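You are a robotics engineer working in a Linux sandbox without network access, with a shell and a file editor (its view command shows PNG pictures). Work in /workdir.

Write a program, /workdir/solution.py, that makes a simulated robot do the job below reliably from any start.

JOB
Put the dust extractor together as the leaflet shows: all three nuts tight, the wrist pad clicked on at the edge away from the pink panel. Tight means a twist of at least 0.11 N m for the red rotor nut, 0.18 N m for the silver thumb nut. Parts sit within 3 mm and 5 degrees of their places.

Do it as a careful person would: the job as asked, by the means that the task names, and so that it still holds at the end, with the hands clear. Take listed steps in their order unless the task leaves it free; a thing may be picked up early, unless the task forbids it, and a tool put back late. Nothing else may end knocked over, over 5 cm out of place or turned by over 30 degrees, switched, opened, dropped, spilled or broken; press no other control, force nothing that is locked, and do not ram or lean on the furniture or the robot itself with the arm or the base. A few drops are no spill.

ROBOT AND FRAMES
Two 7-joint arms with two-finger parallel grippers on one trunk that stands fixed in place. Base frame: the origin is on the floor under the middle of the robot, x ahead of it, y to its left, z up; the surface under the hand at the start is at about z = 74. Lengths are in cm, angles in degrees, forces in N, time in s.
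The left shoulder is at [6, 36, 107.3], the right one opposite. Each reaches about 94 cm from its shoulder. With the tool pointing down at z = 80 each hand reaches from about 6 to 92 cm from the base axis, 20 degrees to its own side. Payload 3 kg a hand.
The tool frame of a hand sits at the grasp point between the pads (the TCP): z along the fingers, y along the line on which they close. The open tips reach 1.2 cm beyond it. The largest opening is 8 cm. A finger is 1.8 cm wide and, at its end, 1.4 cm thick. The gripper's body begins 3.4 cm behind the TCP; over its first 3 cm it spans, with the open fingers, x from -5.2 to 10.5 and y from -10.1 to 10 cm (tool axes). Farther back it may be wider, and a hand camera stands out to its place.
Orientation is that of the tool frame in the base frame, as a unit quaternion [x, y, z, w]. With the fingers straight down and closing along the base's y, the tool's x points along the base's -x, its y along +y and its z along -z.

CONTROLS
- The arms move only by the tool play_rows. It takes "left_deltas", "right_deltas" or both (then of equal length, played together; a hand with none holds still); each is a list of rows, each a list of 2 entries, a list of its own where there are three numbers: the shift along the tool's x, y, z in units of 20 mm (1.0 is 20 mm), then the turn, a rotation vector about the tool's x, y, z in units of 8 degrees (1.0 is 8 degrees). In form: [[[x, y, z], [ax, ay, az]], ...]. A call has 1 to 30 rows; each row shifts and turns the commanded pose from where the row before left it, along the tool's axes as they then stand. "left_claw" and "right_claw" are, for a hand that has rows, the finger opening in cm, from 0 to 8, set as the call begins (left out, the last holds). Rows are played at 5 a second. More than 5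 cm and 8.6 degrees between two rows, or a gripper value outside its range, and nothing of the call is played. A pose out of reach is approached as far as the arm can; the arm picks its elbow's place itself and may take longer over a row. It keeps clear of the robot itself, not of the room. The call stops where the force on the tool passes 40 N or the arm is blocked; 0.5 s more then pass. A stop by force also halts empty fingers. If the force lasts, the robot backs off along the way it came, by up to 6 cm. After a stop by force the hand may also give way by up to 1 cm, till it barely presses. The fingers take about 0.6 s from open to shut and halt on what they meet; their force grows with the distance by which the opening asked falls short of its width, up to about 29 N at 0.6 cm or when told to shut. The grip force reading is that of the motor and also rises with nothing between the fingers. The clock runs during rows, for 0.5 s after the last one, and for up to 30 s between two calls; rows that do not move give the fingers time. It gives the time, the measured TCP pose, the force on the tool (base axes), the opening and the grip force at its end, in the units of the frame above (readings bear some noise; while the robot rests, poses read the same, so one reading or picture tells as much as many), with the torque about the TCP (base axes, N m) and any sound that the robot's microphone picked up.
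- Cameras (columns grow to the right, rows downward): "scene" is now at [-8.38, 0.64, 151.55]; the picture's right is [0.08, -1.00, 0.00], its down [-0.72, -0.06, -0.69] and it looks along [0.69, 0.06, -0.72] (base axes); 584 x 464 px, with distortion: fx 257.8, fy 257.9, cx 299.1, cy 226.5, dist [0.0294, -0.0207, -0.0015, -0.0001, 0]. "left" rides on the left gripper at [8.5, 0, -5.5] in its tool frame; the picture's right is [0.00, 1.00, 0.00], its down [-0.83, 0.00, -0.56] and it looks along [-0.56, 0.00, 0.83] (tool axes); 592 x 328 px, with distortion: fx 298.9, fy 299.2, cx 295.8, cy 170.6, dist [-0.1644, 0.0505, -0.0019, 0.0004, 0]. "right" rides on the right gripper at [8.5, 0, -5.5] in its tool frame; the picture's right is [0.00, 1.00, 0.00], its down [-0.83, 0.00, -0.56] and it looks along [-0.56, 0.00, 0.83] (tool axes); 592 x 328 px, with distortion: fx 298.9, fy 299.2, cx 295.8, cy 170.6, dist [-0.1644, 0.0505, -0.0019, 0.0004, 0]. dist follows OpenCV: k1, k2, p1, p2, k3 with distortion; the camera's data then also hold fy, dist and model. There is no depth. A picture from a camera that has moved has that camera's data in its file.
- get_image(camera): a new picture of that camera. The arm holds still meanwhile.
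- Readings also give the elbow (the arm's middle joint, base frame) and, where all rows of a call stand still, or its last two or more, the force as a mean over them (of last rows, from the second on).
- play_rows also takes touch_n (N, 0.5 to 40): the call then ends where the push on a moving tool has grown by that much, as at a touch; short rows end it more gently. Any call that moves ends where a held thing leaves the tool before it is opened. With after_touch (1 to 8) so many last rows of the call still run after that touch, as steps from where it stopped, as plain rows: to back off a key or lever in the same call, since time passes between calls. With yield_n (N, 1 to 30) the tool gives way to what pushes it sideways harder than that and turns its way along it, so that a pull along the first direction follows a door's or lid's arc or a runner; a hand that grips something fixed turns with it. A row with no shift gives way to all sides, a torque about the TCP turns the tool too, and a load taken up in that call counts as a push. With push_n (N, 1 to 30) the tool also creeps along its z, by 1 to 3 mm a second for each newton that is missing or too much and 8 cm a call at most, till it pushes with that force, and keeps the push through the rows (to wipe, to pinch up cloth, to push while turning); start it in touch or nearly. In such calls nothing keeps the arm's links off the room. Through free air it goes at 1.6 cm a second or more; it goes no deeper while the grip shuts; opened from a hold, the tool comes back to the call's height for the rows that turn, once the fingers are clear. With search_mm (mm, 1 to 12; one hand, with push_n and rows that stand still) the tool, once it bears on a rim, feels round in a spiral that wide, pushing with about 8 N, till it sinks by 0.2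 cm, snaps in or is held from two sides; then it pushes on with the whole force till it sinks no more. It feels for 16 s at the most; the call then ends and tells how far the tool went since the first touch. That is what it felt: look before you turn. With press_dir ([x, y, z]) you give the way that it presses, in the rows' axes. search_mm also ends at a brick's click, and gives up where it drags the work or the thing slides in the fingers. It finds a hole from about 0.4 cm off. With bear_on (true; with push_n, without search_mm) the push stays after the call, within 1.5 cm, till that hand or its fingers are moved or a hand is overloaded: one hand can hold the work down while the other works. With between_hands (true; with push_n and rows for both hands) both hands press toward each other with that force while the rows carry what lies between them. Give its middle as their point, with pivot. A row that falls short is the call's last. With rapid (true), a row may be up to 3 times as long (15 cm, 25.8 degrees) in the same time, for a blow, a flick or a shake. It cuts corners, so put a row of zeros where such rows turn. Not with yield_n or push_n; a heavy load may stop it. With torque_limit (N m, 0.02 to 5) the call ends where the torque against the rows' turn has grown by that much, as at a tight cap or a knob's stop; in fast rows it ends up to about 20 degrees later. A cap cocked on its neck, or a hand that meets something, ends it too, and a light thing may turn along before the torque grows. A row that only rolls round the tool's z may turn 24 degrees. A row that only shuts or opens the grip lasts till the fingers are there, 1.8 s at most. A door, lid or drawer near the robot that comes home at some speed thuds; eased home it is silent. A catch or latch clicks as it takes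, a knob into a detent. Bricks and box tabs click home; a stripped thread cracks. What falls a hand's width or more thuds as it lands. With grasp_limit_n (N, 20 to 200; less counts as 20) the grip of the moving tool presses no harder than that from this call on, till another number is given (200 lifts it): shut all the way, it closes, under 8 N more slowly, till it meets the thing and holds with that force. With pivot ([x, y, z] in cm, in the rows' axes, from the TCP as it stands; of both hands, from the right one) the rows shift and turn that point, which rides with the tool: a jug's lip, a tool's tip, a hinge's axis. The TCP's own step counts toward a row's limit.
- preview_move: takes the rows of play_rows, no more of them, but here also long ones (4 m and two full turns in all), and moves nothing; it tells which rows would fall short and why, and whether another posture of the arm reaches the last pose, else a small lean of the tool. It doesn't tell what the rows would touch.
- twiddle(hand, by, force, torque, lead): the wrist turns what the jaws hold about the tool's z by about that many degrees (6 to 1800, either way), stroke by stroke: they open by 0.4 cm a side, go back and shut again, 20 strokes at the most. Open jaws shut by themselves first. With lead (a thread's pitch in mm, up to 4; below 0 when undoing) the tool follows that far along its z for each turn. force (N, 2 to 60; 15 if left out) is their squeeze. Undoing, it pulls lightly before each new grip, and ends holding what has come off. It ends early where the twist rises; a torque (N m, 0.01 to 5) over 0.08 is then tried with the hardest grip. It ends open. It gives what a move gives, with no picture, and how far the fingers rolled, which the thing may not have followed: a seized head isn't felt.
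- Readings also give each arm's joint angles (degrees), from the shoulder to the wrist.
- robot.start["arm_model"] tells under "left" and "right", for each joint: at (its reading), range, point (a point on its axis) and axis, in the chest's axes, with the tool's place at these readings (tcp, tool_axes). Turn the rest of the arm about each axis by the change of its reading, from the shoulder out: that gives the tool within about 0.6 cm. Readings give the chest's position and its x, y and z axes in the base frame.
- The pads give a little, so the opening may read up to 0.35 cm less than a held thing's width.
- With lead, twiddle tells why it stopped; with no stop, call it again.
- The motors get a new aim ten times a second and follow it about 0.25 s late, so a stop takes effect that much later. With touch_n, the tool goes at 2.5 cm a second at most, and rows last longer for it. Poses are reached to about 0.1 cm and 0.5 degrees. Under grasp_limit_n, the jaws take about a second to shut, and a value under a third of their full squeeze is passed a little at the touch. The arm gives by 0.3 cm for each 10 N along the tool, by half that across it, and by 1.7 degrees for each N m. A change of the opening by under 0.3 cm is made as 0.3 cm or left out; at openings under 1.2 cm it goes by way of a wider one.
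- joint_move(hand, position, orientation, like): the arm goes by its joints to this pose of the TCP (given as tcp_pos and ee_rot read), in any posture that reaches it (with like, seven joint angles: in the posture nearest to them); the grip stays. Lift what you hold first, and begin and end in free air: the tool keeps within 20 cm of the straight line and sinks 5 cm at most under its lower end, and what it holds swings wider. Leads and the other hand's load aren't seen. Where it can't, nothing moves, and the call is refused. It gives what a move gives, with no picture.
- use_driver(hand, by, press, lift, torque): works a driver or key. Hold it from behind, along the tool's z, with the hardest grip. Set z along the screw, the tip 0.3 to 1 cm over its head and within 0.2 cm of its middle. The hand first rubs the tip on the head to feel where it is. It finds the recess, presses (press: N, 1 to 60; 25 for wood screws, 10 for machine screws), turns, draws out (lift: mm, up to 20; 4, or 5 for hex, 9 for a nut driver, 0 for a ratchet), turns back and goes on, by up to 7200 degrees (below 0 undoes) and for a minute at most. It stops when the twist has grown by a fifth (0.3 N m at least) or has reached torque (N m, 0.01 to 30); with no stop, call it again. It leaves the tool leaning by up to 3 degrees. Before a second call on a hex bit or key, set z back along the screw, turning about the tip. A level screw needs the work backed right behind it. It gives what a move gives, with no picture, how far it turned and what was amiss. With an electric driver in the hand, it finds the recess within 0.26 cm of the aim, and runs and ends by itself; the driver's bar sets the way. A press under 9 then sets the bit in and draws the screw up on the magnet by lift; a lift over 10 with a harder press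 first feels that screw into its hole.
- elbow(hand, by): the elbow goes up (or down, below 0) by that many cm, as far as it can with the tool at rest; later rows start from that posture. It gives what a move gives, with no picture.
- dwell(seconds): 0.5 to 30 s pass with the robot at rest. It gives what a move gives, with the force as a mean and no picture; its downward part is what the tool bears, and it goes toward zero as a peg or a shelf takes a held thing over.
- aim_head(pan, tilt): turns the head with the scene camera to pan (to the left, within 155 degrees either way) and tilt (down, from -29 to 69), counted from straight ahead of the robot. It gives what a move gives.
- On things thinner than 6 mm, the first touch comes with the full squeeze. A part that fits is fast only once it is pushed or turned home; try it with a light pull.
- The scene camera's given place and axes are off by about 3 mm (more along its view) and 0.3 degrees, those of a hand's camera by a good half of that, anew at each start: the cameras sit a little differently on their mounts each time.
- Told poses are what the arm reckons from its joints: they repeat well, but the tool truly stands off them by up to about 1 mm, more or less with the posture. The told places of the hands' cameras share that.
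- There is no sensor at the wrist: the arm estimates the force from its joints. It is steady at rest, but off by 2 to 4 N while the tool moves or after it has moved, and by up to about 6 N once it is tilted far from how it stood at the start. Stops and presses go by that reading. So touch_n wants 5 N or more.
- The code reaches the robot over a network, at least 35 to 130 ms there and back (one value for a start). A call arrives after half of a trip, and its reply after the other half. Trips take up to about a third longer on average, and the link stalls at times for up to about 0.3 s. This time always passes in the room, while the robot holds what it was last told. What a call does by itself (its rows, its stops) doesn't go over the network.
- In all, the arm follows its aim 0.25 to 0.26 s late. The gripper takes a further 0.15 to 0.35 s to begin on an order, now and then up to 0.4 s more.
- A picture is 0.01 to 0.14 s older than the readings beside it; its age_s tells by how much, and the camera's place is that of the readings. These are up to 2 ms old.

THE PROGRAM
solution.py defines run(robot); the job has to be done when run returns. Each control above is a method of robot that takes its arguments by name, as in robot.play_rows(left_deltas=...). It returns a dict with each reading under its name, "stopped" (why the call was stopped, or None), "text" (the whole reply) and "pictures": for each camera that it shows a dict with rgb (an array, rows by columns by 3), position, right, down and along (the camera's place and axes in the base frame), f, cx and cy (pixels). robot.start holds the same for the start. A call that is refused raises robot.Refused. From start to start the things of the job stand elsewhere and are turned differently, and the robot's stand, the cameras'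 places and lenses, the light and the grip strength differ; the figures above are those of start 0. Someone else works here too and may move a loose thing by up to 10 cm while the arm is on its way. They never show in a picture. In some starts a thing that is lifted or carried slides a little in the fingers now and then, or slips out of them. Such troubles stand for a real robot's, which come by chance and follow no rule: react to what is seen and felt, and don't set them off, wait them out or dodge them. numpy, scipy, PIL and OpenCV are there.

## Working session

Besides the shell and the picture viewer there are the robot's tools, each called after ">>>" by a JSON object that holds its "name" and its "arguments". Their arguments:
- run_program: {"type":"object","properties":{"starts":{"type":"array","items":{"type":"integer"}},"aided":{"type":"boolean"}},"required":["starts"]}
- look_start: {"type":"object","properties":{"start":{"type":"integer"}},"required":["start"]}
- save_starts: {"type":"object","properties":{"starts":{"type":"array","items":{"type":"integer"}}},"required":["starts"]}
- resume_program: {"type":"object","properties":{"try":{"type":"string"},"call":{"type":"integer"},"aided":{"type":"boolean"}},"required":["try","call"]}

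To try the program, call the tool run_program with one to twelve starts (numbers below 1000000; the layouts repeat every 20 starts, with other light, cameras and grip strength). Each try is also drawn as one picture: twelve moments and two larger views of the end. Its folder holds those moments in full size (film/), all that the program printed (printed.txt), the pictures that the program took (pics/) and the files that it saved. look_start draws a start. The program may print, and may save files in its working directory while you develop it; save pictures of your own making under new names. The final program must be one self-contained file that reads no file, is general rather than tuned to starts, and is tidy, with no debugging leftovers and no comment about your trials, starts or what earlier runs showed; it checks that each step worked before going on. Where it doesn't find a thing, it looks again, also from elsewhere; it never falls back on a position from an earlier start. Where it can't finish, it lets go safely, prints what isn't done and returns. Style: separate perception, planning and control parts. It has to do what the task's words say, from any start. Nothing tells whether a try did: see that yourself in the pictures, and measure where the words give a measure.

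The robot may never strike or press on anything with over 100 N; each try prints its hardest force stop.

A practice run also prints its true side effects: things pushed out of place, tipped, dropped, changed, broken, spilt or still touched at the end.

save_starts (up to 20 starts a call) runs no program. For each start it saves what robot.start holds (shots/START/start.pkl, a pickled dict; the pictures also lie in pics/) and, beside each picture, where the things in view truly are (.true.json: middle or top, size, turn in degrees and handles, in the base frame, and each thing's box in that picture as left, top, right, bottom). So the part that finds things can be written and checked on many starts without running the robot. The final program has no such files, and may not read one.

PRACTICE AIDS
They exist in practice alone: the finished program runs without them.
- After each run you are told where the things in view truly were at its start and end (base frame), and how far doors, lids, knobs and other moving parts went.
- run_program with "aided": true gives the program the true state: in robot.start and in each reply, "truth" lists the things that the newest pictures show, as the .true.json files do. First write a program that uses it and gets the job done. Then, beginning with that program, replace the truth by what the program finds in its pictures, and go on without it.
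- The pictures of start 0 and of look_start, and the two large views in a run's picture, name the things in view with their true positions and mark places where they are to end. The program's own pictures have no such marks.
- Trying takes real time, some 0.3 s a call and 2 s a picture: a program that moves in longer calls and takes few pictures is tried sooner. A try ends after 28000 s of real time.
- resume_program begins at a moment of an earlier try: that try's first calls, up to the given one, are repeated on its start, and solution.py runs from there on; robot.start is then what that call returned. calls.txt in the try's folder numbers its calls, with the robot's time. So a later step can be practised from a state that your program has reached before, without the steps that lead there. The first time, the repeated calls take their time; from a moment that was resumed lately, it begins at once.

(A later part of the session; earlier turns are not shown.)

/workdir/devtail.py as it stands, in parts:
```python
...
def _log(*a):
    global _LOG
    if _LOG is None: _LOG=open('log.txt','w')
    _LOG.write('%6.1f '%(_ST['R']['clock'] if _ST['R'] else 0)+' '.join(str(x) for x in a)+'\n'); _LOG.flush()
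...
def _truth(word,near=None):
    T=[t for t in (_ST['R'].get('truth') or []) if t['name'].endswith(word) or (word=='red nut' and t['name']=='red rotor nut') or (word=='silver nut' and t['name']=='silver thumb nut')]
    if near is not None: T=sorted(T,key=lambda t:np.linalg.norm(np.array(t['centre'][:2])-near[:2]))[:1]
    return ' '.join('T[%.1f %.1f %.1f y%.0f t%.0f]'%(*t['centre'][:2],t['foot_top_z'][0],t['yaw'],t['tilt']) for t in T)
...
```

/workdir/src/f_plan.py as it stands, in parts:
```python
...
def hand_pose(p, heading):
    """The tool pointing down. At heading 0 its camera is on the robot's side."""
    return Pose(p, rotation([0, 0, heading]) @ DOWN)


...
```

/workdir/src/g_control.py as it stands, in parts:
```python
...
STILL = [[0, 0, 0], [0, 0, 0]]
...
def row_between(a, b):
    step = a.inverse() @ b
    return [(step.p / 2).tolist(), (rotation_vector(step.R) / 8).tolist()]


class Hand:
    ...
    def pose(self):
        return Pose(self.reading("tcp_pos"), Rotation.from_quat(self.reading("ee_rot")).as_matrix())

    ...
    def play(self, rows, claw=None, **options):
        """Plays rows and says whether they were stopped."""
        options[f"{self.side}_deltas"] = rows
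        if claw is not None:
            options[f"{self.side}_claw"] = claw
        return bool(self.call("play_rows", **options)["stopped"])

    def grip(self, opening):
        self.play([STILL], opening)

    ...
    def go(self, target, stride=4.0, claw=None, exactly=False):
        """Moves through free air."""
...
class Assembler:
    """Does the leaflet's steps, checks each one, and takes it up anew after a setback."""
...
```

View /workdir/v/m.png

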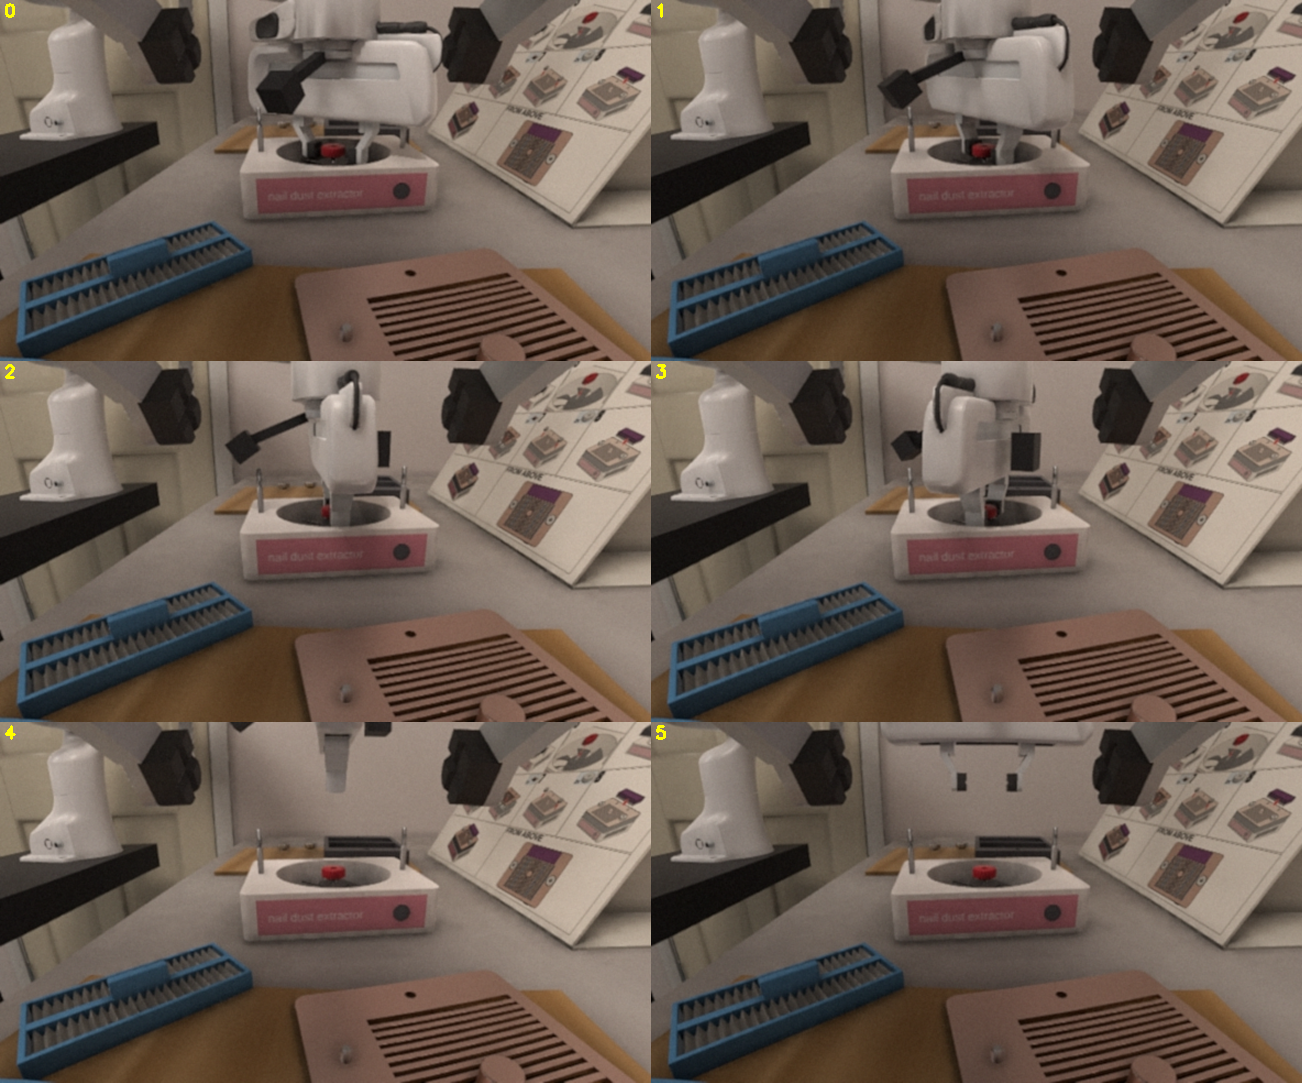

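```bash
cd /workdir; cat > x1.py <<'E'
def run(robot):
    A=Assembler(robot); L,R=A.hands['left'],A.hands['right']; _ST['R']=L.readings
    p=L.pose.p.copy(); L.grip(4.0)
    def spin(self,p,heading,rate,still):
        turn=self.heading-heading; count=int(abs(turn)/rate)+1
        self.play([row_between(self.pose, hand_pose(p, self.heading))]+[[[0,0,0],[0,0,turn/count/8]]]*count+[STILL]*still)
    for z,rate,still in ((79.4,23.5,0),(78.7,23.5,0),(78.7,23.5,2),(78.7,12,0),(88,23.5,0)):
        L.go(hand_pose([*p[:2],z],L.heading),1.0); out=[]
        for i in range(8):
            h=(62,-48)[i%2]; spin(L,[*p[:2],z],h,rate,still); out.append((np.round(L.pose.p-[*p[:2],z],2).tolist(),round(float(L.heading-h),1)))
            L.grip(4.0+0.4*(i%2))
        _log('H',z,rate,still,out,_truth('housing'))
E
./mk x1.py
```

```text
(no output)
```

>>> {"name": "resume_program", "arguments": {"try": "runs/017_start12", "call": 102, "aided": true}}

```text
start 12: the program ran to its end; ended at 322 s after 86 calls; force stops 0; side effects: none; picture: runs/019_start12/film.png
truly, at the start (base frame, cm): extractor housing middle [65.6, -1.7, 78.6], turned 8.0 degrees; extractor rotor middle [47.9, 23.2, 75.7], turned 11.0 degrees; filter frame middle [68.6, 25.0, 76.2], turned -90.0 degrees; filter cartridge middle [50.8, -19.9, 76.0], turned 133.0 degrees; filter cartridge middle [51.5, -29.7, 76.0], turned -93.0 degrees; extractor grille middle [68.6, -26.4, 75.6], turned 102.0 degrees; red rotor nut middle [47.6, 32.5, 75.3], turned -90.0 degrees; silver thumb nut middle [53.1, 32.5, 75.4], turned -90.0 degrees; silver thumb nut middle [58.7, 33.8, 75.4], turned -93.0 degrees; wrist pad middle [51.0, -37.9, 75.9], turned -3.0 degrees; rotor board middle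 [60.6, 25.0, 74.4], turned -90.0 degrees; filter board middle [60.5, -29.6, 74.4], turned -93.0 degrees; dust extractor leaflet middle [92.8, 9.2, 87.3], turned -89.0 degrees
truly, at the end (base frame, cm): extractor housing middle [62.7, -1.9, 78.6], turned 7.0 degrees; extractor rotor middle [62.7, -1.9, 76.3], turned -7.0 degrees; filter frame middle [68.6, 25.0, 76.2], turned -90.0 degrees; filter cartridge middle [50.8, -19.9, 76.0], turned 133.0 degrees; filter cartridge middle [51.5, -29.7, 76.0], turned -93.0 degrees; extractor grille middle [68.6, -26.4, 75.6], turned 102.0 degrees; red rotor nut middle [62.7, -1.9, 78.4], turned 17.0 degrees; silver thumb nut middle [53.1, 32.5, 75.4], turned -90.0 degrees; silver thumb nut middle [58.7, 33.8, 75.4], turned -93.0 degrees; wrist pad middle [51.0, -37.9, 75.9], turned -3.0 degrees; filter board middle [60.5, -29.6, 74.4], turned -93.0 degrees; rotor board middle [60.6, 25.0, 74.4], turned -90.0 degrees; dust extractor leaflet middle [92.8, 9.2, 87.3], turned -89.0 degrees; black powder jar middle [69.6, -54.0, 76.1], turned -90.0 degrees; purple powder jar middle [69.6, -60.5, 76.1], turned -90.0 degrees; yellow powder jar middle [76.1, -54.0, 76.1], turned -90.0 degrees
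```

```bash
cd /workdir; grep " H \|Error\|Setback" runs/019_start12/log.txt | sed 's/[][(,]//g'; sed -n '/c116 /,/c131 /p' runs/017_start5/log.txt | cut -c1-140
```

```text
 204.5 H 79.4 23.5 0 -0.01 0.04 0.05 -0.2) 0.02 -0.02 -0.02 -0.4) -0.01 -0.02 0.01 0.5) -0.08 -0.05 0.03 -0.7) 0.07 0.13 0.01 0.5) -0.05 0.0 -0.05 -0.7) 0.05 0.01 0.05 0.7) -0.01 -0.05 0.02 -0.4) T62.7 -1.9 74.0 y7 t0
 230.8 H 78.7 23.5 0 -0.02 -0.04 0.02 0.0) 0.03 0.04 0.01 0.1) 0.08 0.03 0.02 0.4) -0.01 0.03 0.01 -0.7) 0.01 -0.03 0.03 0.6) 0.01 0.06 0.01 -0.7) 0.03 -0.05 -0.1 0.2) -0.05 0.0 0.05 -0.5) T62.7 -1.9 74.0 y7 t0
 259.7 H 78.7 23.5 2 -0.01 -0.02 -0.02 0.0) -0.01 0.02 -0.01 0.2) 0.08 0.04 -0.05 0.2) 0.01 -0.08 0.07 -0.2) -0.02 0.0 -0.04 0.3) 0.01 0.04 0.0 -0.0) 0.0 0.02 -0.01 -0.2) -0.07 -0.04 -0.04 -0.0) T62.7 -1.9 74.0 y7 t0
 294.7 H 78.7 12 0 0.02 0.01 -0.07 -0.2) -0.01 -0.02 0.0 -0.0) -0.02 -0.02 0.08 0.1) 0.02 -0.01 -0.02 -0.3) -0.02 0.02 -0.03 0.4) -0.01 -0.03 0.05 -0.2) 0.02 -0.01 -0.06 0.3) -0.03 0.02 0.05 -0.7) T62.7 -1.9 74.0 y7 t0
 322.3 H 88 23.5 0 0.05 0.07 -0.04 0.5) -0.07 -0.07 0.01 -0.7) 0.07 0.01 0.06 0.5) -0.05 -0.09 0.0 -0.7) 0.03 0.02 -0.01 0.3) -0.04 0.07 -0.01 -0.2) 0.02 0.0 0.05 0.5) 0.02 -0.04 0.05 -0.3) T62.7 -1.9 74.0 y7 t0
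 203.4       c116 l 6  p [66.07, 4.68, 79.04] h-149.7 F [-5.0, 1.0, 0.9] Mz -0.22 w 2.42 18.5 j7 -101.3 ey 31.89 
 204.6       c117 l 1 {'claw': 3.28} p [66.24, 4.74, 79.1] h-149.6 F [-1.1, 0.7, 0.8] Mz -0.21 w 3.32 0.0 j7 -101.5 ey 31.89 
 206.3       c118 l 6  p [66.12, 4.67, 79.14] h-39.0 F [-1.2, 0.4, -1.0] Mz -0.34 w 3.32 0.0 j7 -2.1 ey 26.9 
 207.5       c119 l 1 {'claw': 2.23} p [66.23, 4.69, 79.12] h-39.3 F [2.5, 0.3, -0.8] Mz -0.22 w 2.42 19.8 j7 -2.1 ey 26.9 
 209.3       c120 l 6  p [66.08, 4.69, 79.12] h-149.9 F [-3.8, 3.0, 1.2] Mz -0.31 w 2.42 18.8 j7 -101.7 ey 32.1 
 211.2       c121 l 1 {'claw': 3.28} p [66.08, 4.69, 79.12] h-150.0 F [-0.7, 0.2, 0.4] Mz -0.2 w 3.32 0.1 j7 -101.9 ey 32.1 
 212.9       c122 l 6  p [66.33, 4.66, 79.06] h-38.5 F [-0.7, -0.6, -0.2] Mz -0.34 w 3.32 0.1 j7 -2.5 ey 26.61 
 214.1       c123 l 1 {'claw': 2.23} p [66.3, 4.63, 79.08] h-38.9 F [0.0, -0.1, -0.4] Mz -0.27 w 2.39 19.8 j7 -2.8 ey 26.61 
 215.9       c124 l 6  p [66.01, 4.63, 79.07] h-149.7 F [-7.7, 0.7, 1.7] Mz -0.15 w 2.39 20.2 j7 -101.7 ey 31.82 
 217.4       c125 l 1 {'claw': 3.28} p [66.01, 4.64, 79.07] h-149.7 F [-1.7, -0.1, 0.0] Mz -0.21 w 3.29 0.0 j7 -101.8 ey 31.81 
 219.2       c126 l 6  p [66.4, 4.69, 79.0] h-38.6 F [-0.1, 0.5, -0.7] Mz -0.21 w 3.29 0.1 j7 -3.3 ey 26.4 
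 220.6       c127 l 1 {'claw': 2.23} p [66.37, 4.64, 79.0] h-38.8 F [-2.8, -2.0, 0.2] Mz -0.25 w 2.42 19.2 j7 -3.4 ey 26.4 
 222.3       c128 l 6  p [66.03, 4.66, 78.97] h-149.6 F [-8.4, 1.2, 3.4] Mz -0.43 w 2.42 19.6 j7 -102.1 ey 31.61 
 224.0       c129 l 1 {'claw': 3.28} p [66.03, 4.66, 78.97] h-149.5 F [0.2, 0.2, 0.2] Mz -0.45 w 3.32 0.0 j7 -102.1 ey 31.62 
 225.7       c130 l 6  p [66.4, 4.72, 79.09] h-39.2 F [-1.1, -0.2, -0.5] Mz -0.29 w 3.32 0.1 j7 -4.1 ey 26.29 
 226.9       c131 l 1 {'claw': 2.23} p [66.45, 4.64, 79.12] h-39.3 F [-0.1, -1.9, -0.3] Mz -0.14 w 2.42 20.0 j7 -4.2 ey 26.29 
```

```bash
cd /workdir && ls && cat mk && wc -l src/*.py && cat src/a_geometry.py src/b_models.py
```

```text
L
data
dev.py
devtail.py
geo.py
lib0.py
mk
mont.py
mounts.pkl
o1.txt
o2.txt
pics
runs
shots
shp.py
solution.py
src
start0
t1.py
t10.py
t2.py
t3.py
t4.py
t5.py
t6.py
t7.py
t8.py
t9.py
tab.py
v
x1.py
#!/bin/bash
cd /workdir; cat src/[a-g]_*.py > solution.py; [ "$1" = final ] || cat devtail.py >> solution.py; [ -f "$1" ] && cat $1 >> solution.py; python3 -m pyflakes solution.py 2>/dev/null; python3 -c "import solution"
   77 src/a_geometry.py
  216 src/b_models.py
  152 src/c_view.py
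  125 src/d_search.py
   85 src/e_scene.py
  243 src/f_plan.py
  458 src/g_control.py
 1356 total
"""Assembles the dust extractor with two arms and their hand cameras.

The file has five parts: geometry, the parts' models, perception, planning and
control. Lengths are in cm, angles in degrees, forces in N and twists in N m.
"""
import re
from dataclasses import dataclass

import cv2
import numpy as np
from scipy import ndimage
from scipy.spatial.transform import Rotation


# ----------------------------------------------------------------------------
# Geometry
# ----------------------------------------------------------------------------

def rotation(vector):
    """Rotation matrix of a rotation vector in degrees."""
    return cv2.Rodrigues(np.radians(np.asarray(vector, float)))[0]


def rotation_vector(matrix):
    return Rotation.from_matrix(matrix).as_rotvec(degrees=True)


def nearest_angle(angle, reference=0.0, period=360.0):
    """The angle, give or take whole periods, that lies nearest the reference."""
    return reference + (angle - reference + period / 2) % period - period / 2


def unit(vectors):
    return vectors / np.maximum(np.linalg.norm(vectors, axis=-1, keepdims=True), 1e-9)


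class Pose:
    """A rigid placement: position p and rotation matrix R."""

    def __init__(self, p=(0, 0, 0), R=np.eye(3)):
        self.p = np.array(p, float)
        self.R = np.array(R, float)

    @staticmethod
    def level(p, yaw=0.0):
        return Pose(p, rotation([0, 0, yaw]))

    def __matmul__(self, other):
        return Pose(self.apply(other.p), self.R @ other.R)

    def apply(self, points):
        return np.asarray(points, float) @ self.R.T + self.p

    def inverse(self):
        return Pose(-self.R.T @ self.p, self.R.T)

    def shifted(self, by):
        return Pose(self.p + by, self.R)

    def raised(self, by):
        return self.shifted([0, 0, by])

    def gap(self, other):
        """Distance to another pose, seen from above."""
        return np.linalg.norm((self.p - other.p)[:2])

    @property
    def yaw(self):
        return np.degrees(np.arctan2(self.R[1, 0] - self.R[0, 1], self.R[0, 0] + self.R[1, 1]))

    @property
    def tilt(self):
        return np.degrees(np.arccos(np.clip(self.R[2, 2], -1, 1)))



HALF_TURN = Pose.level((0, 0, 0), 180)

# ----------------------------------------------------------------------------
# Models of the parts. A part's origin is the middle of its underside.
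# ----------------------------------------------------------------------------

@dataclass
class Edges:
    """Points on a body's edges, each with its direction and its two faces' normals."""
    point: np.ndarray
    along: np.ndarray
    face1: np.ndarray
    face2: np.ndarray
    smooth: np.ndarray

    def __add__(self, other):
        return Edges(*(np.concatenate(pair) for pair in zip(vars(self).values(), vars(other).values())))

    def where(self, keep):
        return Edges(*(values[keep] for values in vars(self).values()))

    def placed(self, pose):
        directions = (values @ pose.R.T for values in (self.along, self.face1, self.face2))
        return Edges(pose.apply(self.point), *directions, self.smooth)

    def at(self, x=0.0, y=0.0, z=0.0):
        return self.placed(Pose((x, y, z)))

    def paired(self, x, y=0.0):
        return self.at(x, y) + self.at(-x, y)

    def seen_from(self, eye):
        """A sharp edge shows if one of its faces does; a smooth one only as an outline."""
        towards = eye - self.point
        first, second = ((face * towards).sum(1) > 0 for face in (self.face1, self.face2))
        return self.where(np.where(self.smooth, first != second, first | second))


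def outline(hx, hy, corner, step):
    """Points and outward normals along a rectangle with round corners."""
    points, normals = [], []
    arc = max(4, round(corner * np.pi / 2 / step)) if corner > 0.1 else 0
    for side in range(4):
        turn = rotation([0, 0, 90 * side])
        out, half = ((hx, hy), (hy, hx))[side % 2]
        margin = half - (corner or 0.25)
        count = round(2 * margin / step)
        local = [([out, margin * ((2 * i + 1) / count - 1), 0], [1, 0, 0]) for i in range(count)]
        for angle in (np.arange(arc) + 0.5) * np.pi / 2 / max(arc, 1):
            normal = np.array([np.cos(angle), np.sin(angle), 0])
            local.append((corner * normal + [out - corner, half - corner, 0], normal))
        points += [turn @ p for p, _ in local]
        normals += [turn @ n for _, n in local]
    return np.array(points), np.array(normals)


TOP, FOOT, POCKET = (0, 90), (0, 0), (90, 90)
UP = np.array([0.0, 0.0, 1.0])


def ring(hx, hy, corner, z, slopes=TOP, smooth=False, step=0.5):
    """A level edge, with the body on its left. The slopes are the elevations of its faces' normals."""
    points, out = outline(hx, hy, corner, step)
    faces = [out * np.cos(a) + UP * np.sin(a) for a in np.radians(slopes)]
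    along = np.cross(UP, -out if slopes == POCKET else out)
    return Edges(points + UP * z, along, *faces, np.full(len(points), smooth))


def circle(radius, z, slopes=TOP, step=0.3):
    return ring(radius, radius, radius, z, slopes, step=step)


def cylinder(radius, heights):
    """The upright outline of a cylinder, whichever side it is seen from."""
    angles, z = (a.ravel() for a in np.meshgrid(np.arange(0, 360, 10), heights))
    out, before, after = (np.stack([np.cos(a), np.sin(a), 0 * a], 1)
                          for a in np.radians([angles, angles - 5, angles + 5]))
    return Edges(out * radius + np.outer(z, UP), np.tile(UP, (len(z), 1)), before, after, np.ones(len(z), bool))


def curve(points):
    """A free edge through these points."""
    points = np.asarray(points, float)
    up = np.tile(UP, (len(points) - 1, 1))
    return Edges((points[1:] + points[:-1]) / 2, unit(np.diff(points, axis=0)), up, up, np.zeros(len(up), bool))


def rotor_blades():
    def polar(radius, angle, z):
        return np.stack(np.broadcast_arrays(radius * np.cos(np.radians(angle)), radius * np.sin(np.radians(angle)), z), 1)

    out = np.linspace(0.25, 1, 7)
    radius, sweep = 1.7 + 3.9 * out, -11.9 + 13.8 * out
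    across = np.linspace(0, 1, 8)
    blade = (curve(polar(radius, sweep, 0.12))
             + curve(polar(5.6, sweep[-1] + 34.8 * across, 0.13 + 0.88 * across))
             + curve(polar(radius, sweep + 35, 0.93 + 0.08 * out)[::-1]))
    return sum((blade.placed(Pose.level((0, 0, 0), 360 / 7 * k)) for k in range(1, 7)), blade)


def nut_edges(radius, low, high, top):
    rim = circle(radius, high, step=0.25) + circle(radius - 0.02, low, (0, -90), step=0.25)
    return rim + cylinder(radius, np.linspace(low + 0.15, high - 0.15, 3)) + circle(0.31, top, POCKET)


def cartridge_edges():
    windows = ring(1.11, 5.81, 0, 1.26, POCKET, step=0.4).paired(1.41)
    behind_tab = (abs(windows.point[:, 0]) < 1) & (abs(windows.point[:, 1]) < 3)
    return ring(2.79, 6.09, 0, 1.26, step=0.4) + windows.where(~behind_tab)


def grille_edges():
    slots = ring(5.99, 4.7, 0, 0.28, POCKET).at(0, -1.3)
    return (ring(9, 7, 0.85, 0.28) + slots.where(abs(slots.along[:, 1]) > 0.9) + circle(0.33, 0.28, POCKET).paired(STUD_X)
            + circle(0.87, 1.52).at(0, -0.5))


def pad_edges():
    edges = ring(5.45, 1.5, 0, 0, FOOT, step=0.3)
    for slope in range(-30, 90, 10):
        inset, z = 0.9 * (1 - np.cos(np.radians(slope))), 1.4 + 0.9 * np.sin(np.radians(slope))
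        edges += ring(5.51 - inset, 1.61 - inset, max(0.74 - inset, 0.11), z, (slope - 5, slope + 5), True, 0.3)
    return edges


@dataclass(eq=False)
class Kind:
    """What a kind of part looks like and how it is held."""
    name: str
    size: tuple            # half length, half width and height
    period: float          # the turn after which its edges look the same; 0 if it is round
    edges: Edges           # all edges worth fitting
    contour: Edges         # the edges across which its tint falls off
    tint: tuple            # weights of log red, green and blue that set it off from its surroundings
    spots: list            # points that have its colour
    colour: tuple          # the ranges of lightness, red over green and blue over green at these points
    grip: tuple            # where the TCP holds it
    headings: tuple        # the hand's headings on it, give or take half a turn; none if any will do
    width: float           # the opening that reads when it is held
    opening: float         # the opening with which the fingers come and go

    @property
    def radius(self):
        return self.size[0] if self.size[0] == self.size[1] else np.hypot(*self.size[:2])


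class Block:
    """A box, or a cylinder if it is as long as it is wide, of a half length, half width and height."""

    def __init__(self, size, pose):
        self.size, self.pose = size, pose
        self.corner = size[0] if size[0] == size[1] else 0.7

    @property
    def centre(self):
        return self.pose.apply(UP * self.size[2] / 2)

    def footprint(self):
        return self.pose.apply(outline(self.size[0] + 0.1, self.size[1] + 0.1, self.corner + 0.1, 1.0)[0])

    def hull(self):
        foot = self.footprint()
        return np.vstack([foot, foot + self.pose.R[:, 2] * self.size[2]])

    def aside(self, points):
        """How far these points lie outside its footprint; below zero inside."""
        out = abs(self.pose.inverse().apply(points)[..., :2]) - self.size[:2] + self.corner
        return np.linalg.norm(np.maximum(out, 0), axis=-1) + np.minimum(out.max(-1), 0) - self.corner

    def distance(self, points):
        return np.maximum(self.aside(points), self.pose.inverse().apply(points)[..., 2] - self.size[2])


class Part(Block):
    def __init__(self, kind, pose):
        super().__init__(kind.size, pose)
        self.kind = kind


def spots(xs, ys, z):
    return [(x * i, y * j, z) for x in xs for y in ys for i in (-1, 1) for j in (-1, 1)]


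STUD_X = 7.6
LIGHT, DARK, MAGENTA = (0, 0, 1), (-1, 0, 0.4), (1, -2, 1)
ANY, NEUTRAL = (-9, 9), ((-0.25, 0.3), (-0.3, 0.25))
HOUSING_TOP = ring(9, 7, 0.88, 4.53) + circle(6.05, 4.53, POCKET, 0.5)
HOUSING_SIDES = ring(9, 7, 0.88, 0.26, FOOT) + cylinder(0.3, np.arange(5.2, 9, 0.4)).paired(STUD_X)
FRAME_BAYS = ring(2.91, 6.2, 0, 2.75, POCKET).paired(3.31) + circle(0.35, 2.75, POCKET).paired(STUD_X)

HOUSING = Kind(
    "housing", (9, 7, 9.3), 180, HOUSING_TOP + HOUSING_SIDES, HOUSING_TOP,
    LIGHT, spots((5.5, 7.5), (4, 6), 4.53), ((-0.2, 9), *NEUTRAL), (0, 0, 4.2), (), 0.55, 2.5)
ROTOR = Kind(
    "rotor", (5.6, 5.6, 1.9), 360 / 7, rotor_blades() + circle(1.7, 1.89) + circle(0.32, 1.89, POCKET), rotor_blades(),
    DARK, spots((0.5, 1), (0.5, 1), 1.89), ((-9, -0.45), ANY, ANY), (0, 0, 2.35), (), 3.3, 5.0)
RED_NUT = Kind(
    "red nut", (1.25, 1.25, 1.1), 0, nut_edges(1.245, 0.27, 1.03, 1.11), circle(1.245, 0.8),
    (1, -1, 0), spots((0.4, 0.7), (0.4, 0.7), 1.05), (ANY, (0.7, 9), (-0.2, 0.9)), (0, 0, 1.35), (), 2.38, 4.0)
SILVER_NUT = Kind(
    "silver nut", (1.3, 1.3, 1.3), 0, nut_edges(1.3, 0.44, 1.23, 1.31),
    circle(1.3, 1.23) + circle(0.31, 1.3, POCKET, 0.06),
    LIGHT, spots((0.4, 0.7), (0.4, 0.7), 1.25), ((-0.8, 9), *NEUTRAL), (0, 0, 1.45), (), 2.47, 4.0)
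FRAME = Kind(
    "frame", (9, 7, 2.8), 180, ring(8.98, 6.98, 0.82, 2.75) + ring(8.98, 6.98, 0.82, 0, FOOT) + FRAME_BAYS,
    ring(9.2, 7.2, 0.9, 1.6),
    DARK, spots((7, 8.3), (2, 4, 6), 2.75), ((-9, -0.1), *NEUTRAL), (0, 0, 2.2), (90,), 0.77, 2.6)
CARTRIDGE = Kind(
    "cartridge", (2.8, 6.1, 2.4), 180, cartridge_edges() + ring(2.79, 6.09, 0, 0, FOOT, step=0.4), cartridge_edges(),
    (-1, 0, 1), spots((0.1, 2.65), (4, 5), 1.26), (ANY, (-9, -0.15), (0.05, 9)), (0, 0, 2.65), (90,), 0.53, 2.0)
GRILLE = Kind(
    "grille", (9, 7, 1.6), 180, grille_edges(), ring(9, 7, 0.85, 0.28),
    MAGENTA, spots((7, 8.3), (2, 4, 6), 0.28), ((-0.35, 9), (0.08, 0.6), (-0.3, 0.15)),
    (0, -0.5, 1.65), (90, 65, 115), 1.71, 3.4)
PAD = Kind(
    "wrist pad", (5.5, 1.6, 2.3), 180, pad_edges(), ring(5.4, 1.55, 0.7, 1.6, step=0.3),
    MAGENTA, spots((1, 3, 4.7), (0.5,), 2.3), (ANY, (0.3, 1.2), (0.25, 1.2)), (0, 0, 1.5), (0,), 3.15, 4.7)
```

```bash
cd /workdir && cat src/c_view.py src/d_search.py
```

```text
# ----------------------------------------------------------------------------
# Perception
# ----------------------------------------------------------------------------

TABLE, BOARD_TOP = 74.0, 74.8
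WORKSPACE = np.array([[22.0, -62.0], [95.0, 62.0]])
FINGER_TIP = [(x, y, z) for x in (-1.05, 1.05) for y in (-0.12, 1.6) for z in (-1.0, 1.3)]
FINGER_ROOT = [(x, y, z) for x in (-1.3, 1.3) for y, z in ((-0.1, -0.6), (1.7, 0.0), (0.2, -4.0), (3.0, -4.0))]


class View:
    """One picture, with its camera's place and the pixels that the hand hides."""

    def __init__(self, picture, tool, opening, mount):
        self.image = cv2.GaussianBlur(picture["rgb"].astype(np.float32), (0, 0), 0.6)
        self.focal = np.array([picture["f"], picture["fy"]])
        self.centre = np.array([picture["cx"], picture["cy"]])
        self.distortion = picture["dist"]
        axes = np.stack([picture[name] for name in ("right", "down", "along")], 1)
        self.told = Pose(picture["position"], Rotation.from_matrix(axes).as_matrix())
        self.camera = self.told @ mount
        self.tool = tool
        self.lightness = np.log(np.percentile(self.image.mean(2), 60) + 8)
        self.fields = {}
        self.free = np.zeros(self.image.shape[:2], np.uint8)
        self.free[3:-3, 3:-3] = 1
        for side in (-1, 1):
            for piece in (FINGER_TIP, FINGER_ROOT):
                self.hide(tool.apply((np.array(piece) + [0, opening / 2, 0]) * [1, side, 1]))

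    def project(self, points):
        local = (points - self.camera.p) @ self.camera.R
        depth = np.maximum(local[..., 2], 0.1)
        x, y = local[..., 0] / depth, local[..., 1] / depth
        k1, k2, p1, p2, k3 = self.distortion
        r2 = np.minimum(x * x + y * y, 3.0)
        gain = 1 + r2 * (k1 + r2 * (k2 + r2 * k3))
        bent = [x * gain + 2 * p1 * x * y + p2 * (r2 + 2 * x * x), y * gain + p1 * (r2 + 2 * y * y) + 2 * p2 * x * y]
        return np.stack(bent, -1) * self.focal + self.centre

    def hide(self, points):
        """Marks what lies behind the hull of these points as not seen."""
        pixels = np.clip(self.project(points), -5000, 5000).astype(np.int32)
        cv2.fillConvexPoly(self.free, cv2.convexHull(pixels), 0)
        self.fields = {}

    def sample(self, image, pixels):
        pixels = np.clip(pixels, -1000, 2000).astype(np.float32)
        return cv2.remap(image, pixels, None, cv2.INTER_LINEAR, borderMode=cv2.BORDER_REPLICATE)

    def in_picture(self, pixels):
        return np.all((pixels > 0) & (pixels < self.free.shape[::-1]), -1)

    def sees(self, pixels):
        height, width = self.free.shape
        column, row = (np.clip(pixels[..., i], 0, size - 1).astype(int) for i, size in enumerate((width, height)))
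        return self.free[row, column] > 0

    def shows(self, part):
        """The share of a part's outline that is in view."""
        return self.sees(self.project(part.hull())).mean()

    def scale_at(self, point):
        """Pixels to the cm."""
        return self.focal[0] / np.linalg.norm(self.camera.p - point)

    def colours(self, points):
        """Lightness, red over green and blue over green, as logarithms, at those of the points that show."""
        pixels = self.project(points)
        red, green, blue = np.log(self.sample(self.image, pixels[None])[0] + 8)[self.sees(pixels)].T
        return np.stack([(red + green + blue) / 3 - self.lightness, red - green, blue - green], 1)

    def edge_field(self, blur):
        """The direction of the picture's edges, as the cosine and sine of twice their angle, blurred."""
        blur = max(1, round(2 * blur)) / 2
        if blur not in self.fields:
            gy, gx = np.gradient(self.image, axis=(0, 1))
            xx, yy, xy = (gx * gx).sum(2), (gy * gy).sum(2), (gx * gy).sum(2)
            doubled = np.stack([xx - yy, 2 * xy], -1) * (self.free / (xx + yy + 8.0 ** 2))[..., None]
            self.fields[blur] = cv2.GaussianBlur(doubled.astype(np.float32), (0, 0), blur)
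        return self.fields[blur]

    def trace(self, edges):
        """The edge points that should show, with their pixels and unit normals in the picture."""
        edges = edges.seen_from(self.camera.p)
        pixels = self.project(edges.point)
        run = self.project(edges.point + 0.01 * edges.along) - pixels
        keep = self.sees(pixels)
        return edges.point[keep], pixels[keep], unit(run[keep])[:, ::-1] * [1, -1]

    def nearest_edges(self, pixels, normals, reach):
        """For each pixel: how far along its normal the picture has an edge, and how clear that is (0 to 1)."""
        steps = np.arange(-reach - 1.0, reach + 1.01, 0.5)
        line = pixels[:, None] + steps[:, None] * normals[:, None]
        beside = (normals[:, ::-1] * [1, -1])[:, None]
        left, centre, right = (self.sample(self.image, line + k * beside) for k in (-1.2, 0, 1.2))
        colours = (left + centre + right) / 3
        slope = np.linalg.norm(colours[:, 2:] - colours[:, :-2], axis=2)
        sideways = np.linalg.norm(left - right, axis=2)[:, 2:-2] / 2.4
        before, middle, after = slope[:, :-2], slope[:, 1:-1], slope[:, 2:]
        peak = (middle >= before) & (middle > after)
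        merit = peak * np.sqrt(middle) * np.exp(-0.5 * (steps[2:-2] / (0.7 * reach)) ** 2)
        pick = np.arange(len(pixels)), merit.argmax(1)
        before, middle, after = before[pick], middle[pick], after[pick]
        offset = steps[2:-2][pick[1]] + 0.25 * (after - before) / np.maximum(2 * middle - before - after, 1e-6)
        found = peak[pick]
        return np.where(found, offset, 0.0), found * middle ** 2 / (middle ** 2 + (3 * sideways[pick]) ** 2 + 4.0 ** 2)


def edge_equations(view, edges, origin, reach):
    """Pixel offsets to the picture's edges, their clearness and their slopes for the body's and the camera's motion."""
    points, pixels, normals = view.trace(edges)
    if len(points) == 0:
        return np.zeros(0), np.zeros(0), np.zeros((0, 12))
    offset, clear = view.nearest_edges(pixels, normals, reach)
    push = np.stack([((view.project(points + 0.01 * axis) - pixels) * normals).sum(1) * 100 for axis in np.eye(3)], 1)
    body = [push, np.radians(np.cross(points - origin, push))]
    camera = [-push @ view.camera.R, -np.radians(np.cross(points - view.camera.p, push)) @ view.camera.R]
    return offset, clear, np.hstack(body + camera)


def fit(edges, start, views, slack, reaches=(5, 3, 2, 2), axes=np.eye(3), mount_slack=None):
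    """Moves a model from a starting pose onto the pictures' edges.

    slack says how far it is expected to be off: three shifts and three turns, along the given axes.
    With mount_slack the camera's seat on the hand is fitted as well and the views are corrected.
    """
    slack = np.r_[slack, mount_slack or np.full(6, 1e-5)]
    change, pose = np.zeros(12), start
    cameras = [view.camera for view in views]
    for reach in reaches:
        placed = edges.placed(pose)
        offset, clear, slopes = map(np.concatenate, zip(*(edge_equations(v, placed, pose.p, reach) for v in views)))
        slopes[:, :3], slopes[:, 3:6] = slopes[:, :3] @ axes, slopes[:, 3:6] @ axes
        step = np.zeros(12)
        for tolerance in np.array([1.0, 0.5, 0.3, 0.25]) * reach:
            weight = clear / (1 + ((offset - slopes @ step) / tolerance) ** 2)
            normal = slopes.T @ (slopes * weight[:, None]) + np.diag(slack ** -2)
            step = np.linalg.solve(normal, slopes.T @ (weight * offset) - change / slack ** 2)
        change += step
        pose = Pose(start.p + axes @ change[:3], rotation(axes @ change[3:6]) @ start.R)
        for view, camera in zip(views, cameras):
            view.camera = camera @ Pose(change[6:9], rotation(change[9:]))
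    return pose


def support(edges, pose, views):
    """The share of the model's visible edges that the pictures confirm, and the number of points looked at."""
    placed = edges.placed(pose)
    offset, clear, _ = map(np.concatenate, zip(*(edge_equations(v, placed, pose.p, 3) for v in views)))
    return float((clear * np.exp(-0.5 * (offset / 1.0) ** 2)).sum() / max(len(offset), 1)), len(offset)


def candidates(kind, view, floor, count, centre, radius):
    """Rough level poses at which the picture has the kind's contour, found in a top view of it."""
    cell = np.clip(kind.size[1] / 12, 0.1, 0.3)
    height = kind.contour.point[:, 2].mean()
    centre = view.camera.p if centre is None else centre
    margin = int(kind.radius / cell) + 2
    low = np.maximum(centre[:2] - radius, WORKSPACE[0]) - margin * cell
    high = np.minimum(centre[:2] + radius, WORKSPACE[1]) + margin * cell
    if np.any(high - low < (2 * margin + 2) * cell):
        return []
    x, y = np.meshgrid(*(np.arange(a, b, cell) for a, b in zip(low, high)), indexing="ij")
    pixels = view.project(np.stack([x, y, np.full_like(x, floor + height)], -1))
    tint = np.log(view.image + 8) @ np.float32(kind.tint)
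    blur = 0.4 * cell * view.focal[0] / max(view.camera.p[2] - floor, 10)
    top = view.sample(cv2.GaussianBlur(tint, (0, 0), blur), pixels)
    slope = np.stack(np.gradient(top), -1)
    slope *= view.sees(pixels)[..., None] / np.sqrt((slope ** 2).sum(-1, keepdims=True) + 0.04 ** 2)
    slope = cv2.GaussianBlur(slope.astype(np.float32), (0, 0), 0.8)

    yaws = np.arange(0, kind.period, 40 / kind.radius) if kind.period else np.zeros(1)
    scores = []
    for yaw in yaws:
        contour = kind.contour.placed(Pose.level((0, 0, 0), yaw))
        template = np.zeros((2 * margin + 1, 2 * margin + 1, 2), np.float32)
        rows, columns = (np.round(contour.point[:, :2] / cell).astype(int) + margin).T
        np.add.at(template, (rows, columns), np.cross(UP, contour.along)[:, :2] / len(rows))
        scores.append(cv2.matchTemplate(slope, template, cv2.TM_CCORR))
    best, turn = np.max(scores, 0), np.argmax(scores, 0)
    peaks = np.argwhere((best == ndimage.maximum_filter(best, int(kind.size[1] / cell) | 1)) & (best > 0.12))
    peaks = sorted(map(tuple, peaks), key=lambda peak: -best[peak])[:count]
    return [Pose.level([*(low + (np.array(peak) + margin) * cell), floor], yaws[turn[peak]]) for peak in peaks]


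def grid(*spans):
    """All combinations of evenly spaced values; each span is (half range, count)."""
    values = [np.linspace(-half, half, count) if count > 1 else [0.0] for half, count in spans]
    return np.stack(np.meshgrid(*values), -1).reshape(-1, len(spans))


def scan(edges, start, views, shifts, turns, blur, pivot=(0, 0, 0)):
    """Tries all these shifts and turns about a pivot in the body. Returns each turn's best pose, best first."""
    fields = [view.edge_field(blur * view.scale_at(start.p)) for view in views]
    ranked = []
    for turn in turns:
        R = rotation(turn) @ start.R
        pose = Pose(start.apply(pivot) - R @ pivot, R)
        placed = edges.placed(pose)
        total, count = np.zeros(len(shifts)), 10
        for view, edge_field in zip(views, fields):
            points, _, normals = view.trace(placed)
            if len(points):
                every = len(points) // 90 + 1
                nx, ny = normals[::every].T
                sampled = view.sample(edge_field, view.project(points[::every] + shifts[:, None]))
                total += every * (sampled[..., 0] @ (nx * nx - ny * ny) + sampled[..., 1] @ (2 * nx * ny))
                count += len(points)
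        ranked.append((total.max() / count, pose.shifted(shifts[total.argmax()])))
    return [pose for _, pose in sorted(ranked, key=lambda entry: -entry[0])]


def colour_match(kind, pose, view):
    """The share of the kind's spots in view that have its colour. A nut must also show its dark bore."""
    colours = view.colours(pose.apply(kind.spots))
    if len(colours) == 0:
        return 0.0
    low, high = np.array(kind.colour).T
    off = np.maximum(np.maximum(low - colours, colours - high), 0).sum(1)
    if not kind.period and unit(view.camera.p - pose.p) @ pose.R[:, 2] > 0.6:
        bore = view.colours(pose.apply([UP * (kind.size[2] - 0.05)]))
        off += max(0.3 - np.median(colours[:, 0]) + bore[0, 0], 0) if len(bore) else 0.3
    return min(1.0, np.exp(-(off / 0.2) ** 2).mean() / 0.8)


def merit(kind, pose, views):
    """How sure it is that such a part lies at this pose, from 0 to 1, going by the two best views."""
    merits = []
    for view in views:
        share, points = support(kind.edges, pose, [view])
        merits.append(share * colour_match(kind, pose, view) * min(1.0, points / 40))
    return np.mean(sorted(merits)[-2:])


LIKELY = 0.4
NUT_LEANS = [(0, 0, 0)] + [lean * np.array([np.cos(a), np.sin(a), 0])
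                           for lean, count in ((22, 8), (44, 14)) for a in np.arange(count) * 2 * np.pi / count]


def settle(kind, rough, views, depth):
    """Turns a rough pose from the first view, which may be too high by depth, into a fitted one, with its merit."""
    views = views[:1] + [view for view in views[1:] if view.shows(Part(kind, rough)) > 0.6]
    towards = views[0].camera.p - rough.p
    if kind.period:
        yaws = grid((0, 1), (0, 1), (25 / kind.radius, 5))
        rough = scan(kind.edges, rough, views[:1], grid((0.75, 7), (0.75, 7), (0, 1)), yaws, 0.12)[0]
        shifts, turns, slack, tries = grid((0.2, 5), (0.2, 5), (0, 1)), yaws / 2, (0.5, 0.5, 0.4, 3, 3, 3), 1
    else:
        shifts, turns, slack, tries = grid((0.6, 9), (0.6, 9), (0, 1)), NUT_LEANS, (0.5, 0.5, 0.2, 10, 10, 0.01), 2
    shifts = np.vstack([shifts - drop * towards / towards[2] for drop in np.arange(0, depth + 0.01, 0.4)])
    starts = scan(kind.edges, rough, views, shifts, turns, 0.06, UP * kind.size[2] / 2)[:tries]
    fits = [fit(kind.edges, start, views, slack, (4, 3, 2, 2)) for start in starts]
    return max(((merit(kind, pose, views), pose) for pose in fits), key=lambda entry: entry[0])


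def distinct(sightings):
    """The sightings, as merit and part, best first and without repeats of one part."""
    kept = []
    for sighting in sorted(sightings, key=lambda entry: -entry[0]):
        if all(other.aside(sighting[1].centre) > 0.3 for _, other in kept):
            kept.append(sighting)
    return kept


def find(kind, views, floor=BOARD_TOP, depth=BOARD_TOP - TABLE, centre=None, radius=45.0):
    """Parts of this kind that rest at the floor's height or up to depth lower, as merit and part, best first."""
    sightings = []
    for first in views:
        ordered = [first] + [view for view in views if view is not first]
        for rough in candidates(kind, first, floor, 3 if kind.period else 10, centre, radius):
            known = any(sure > 0.6 and part.pose.gap(rough) < 1 for sure, part in sightings)
            if not known and colour_match(kind, rough, first) > 0.02:
                sure, pose = settle(kind, rough, ordered, depth)
                sightings.append((sure, Part(kind, pose)))
    return [sighting for sighting in distinct(sightings) if sighting[0] > LIKELY]
```

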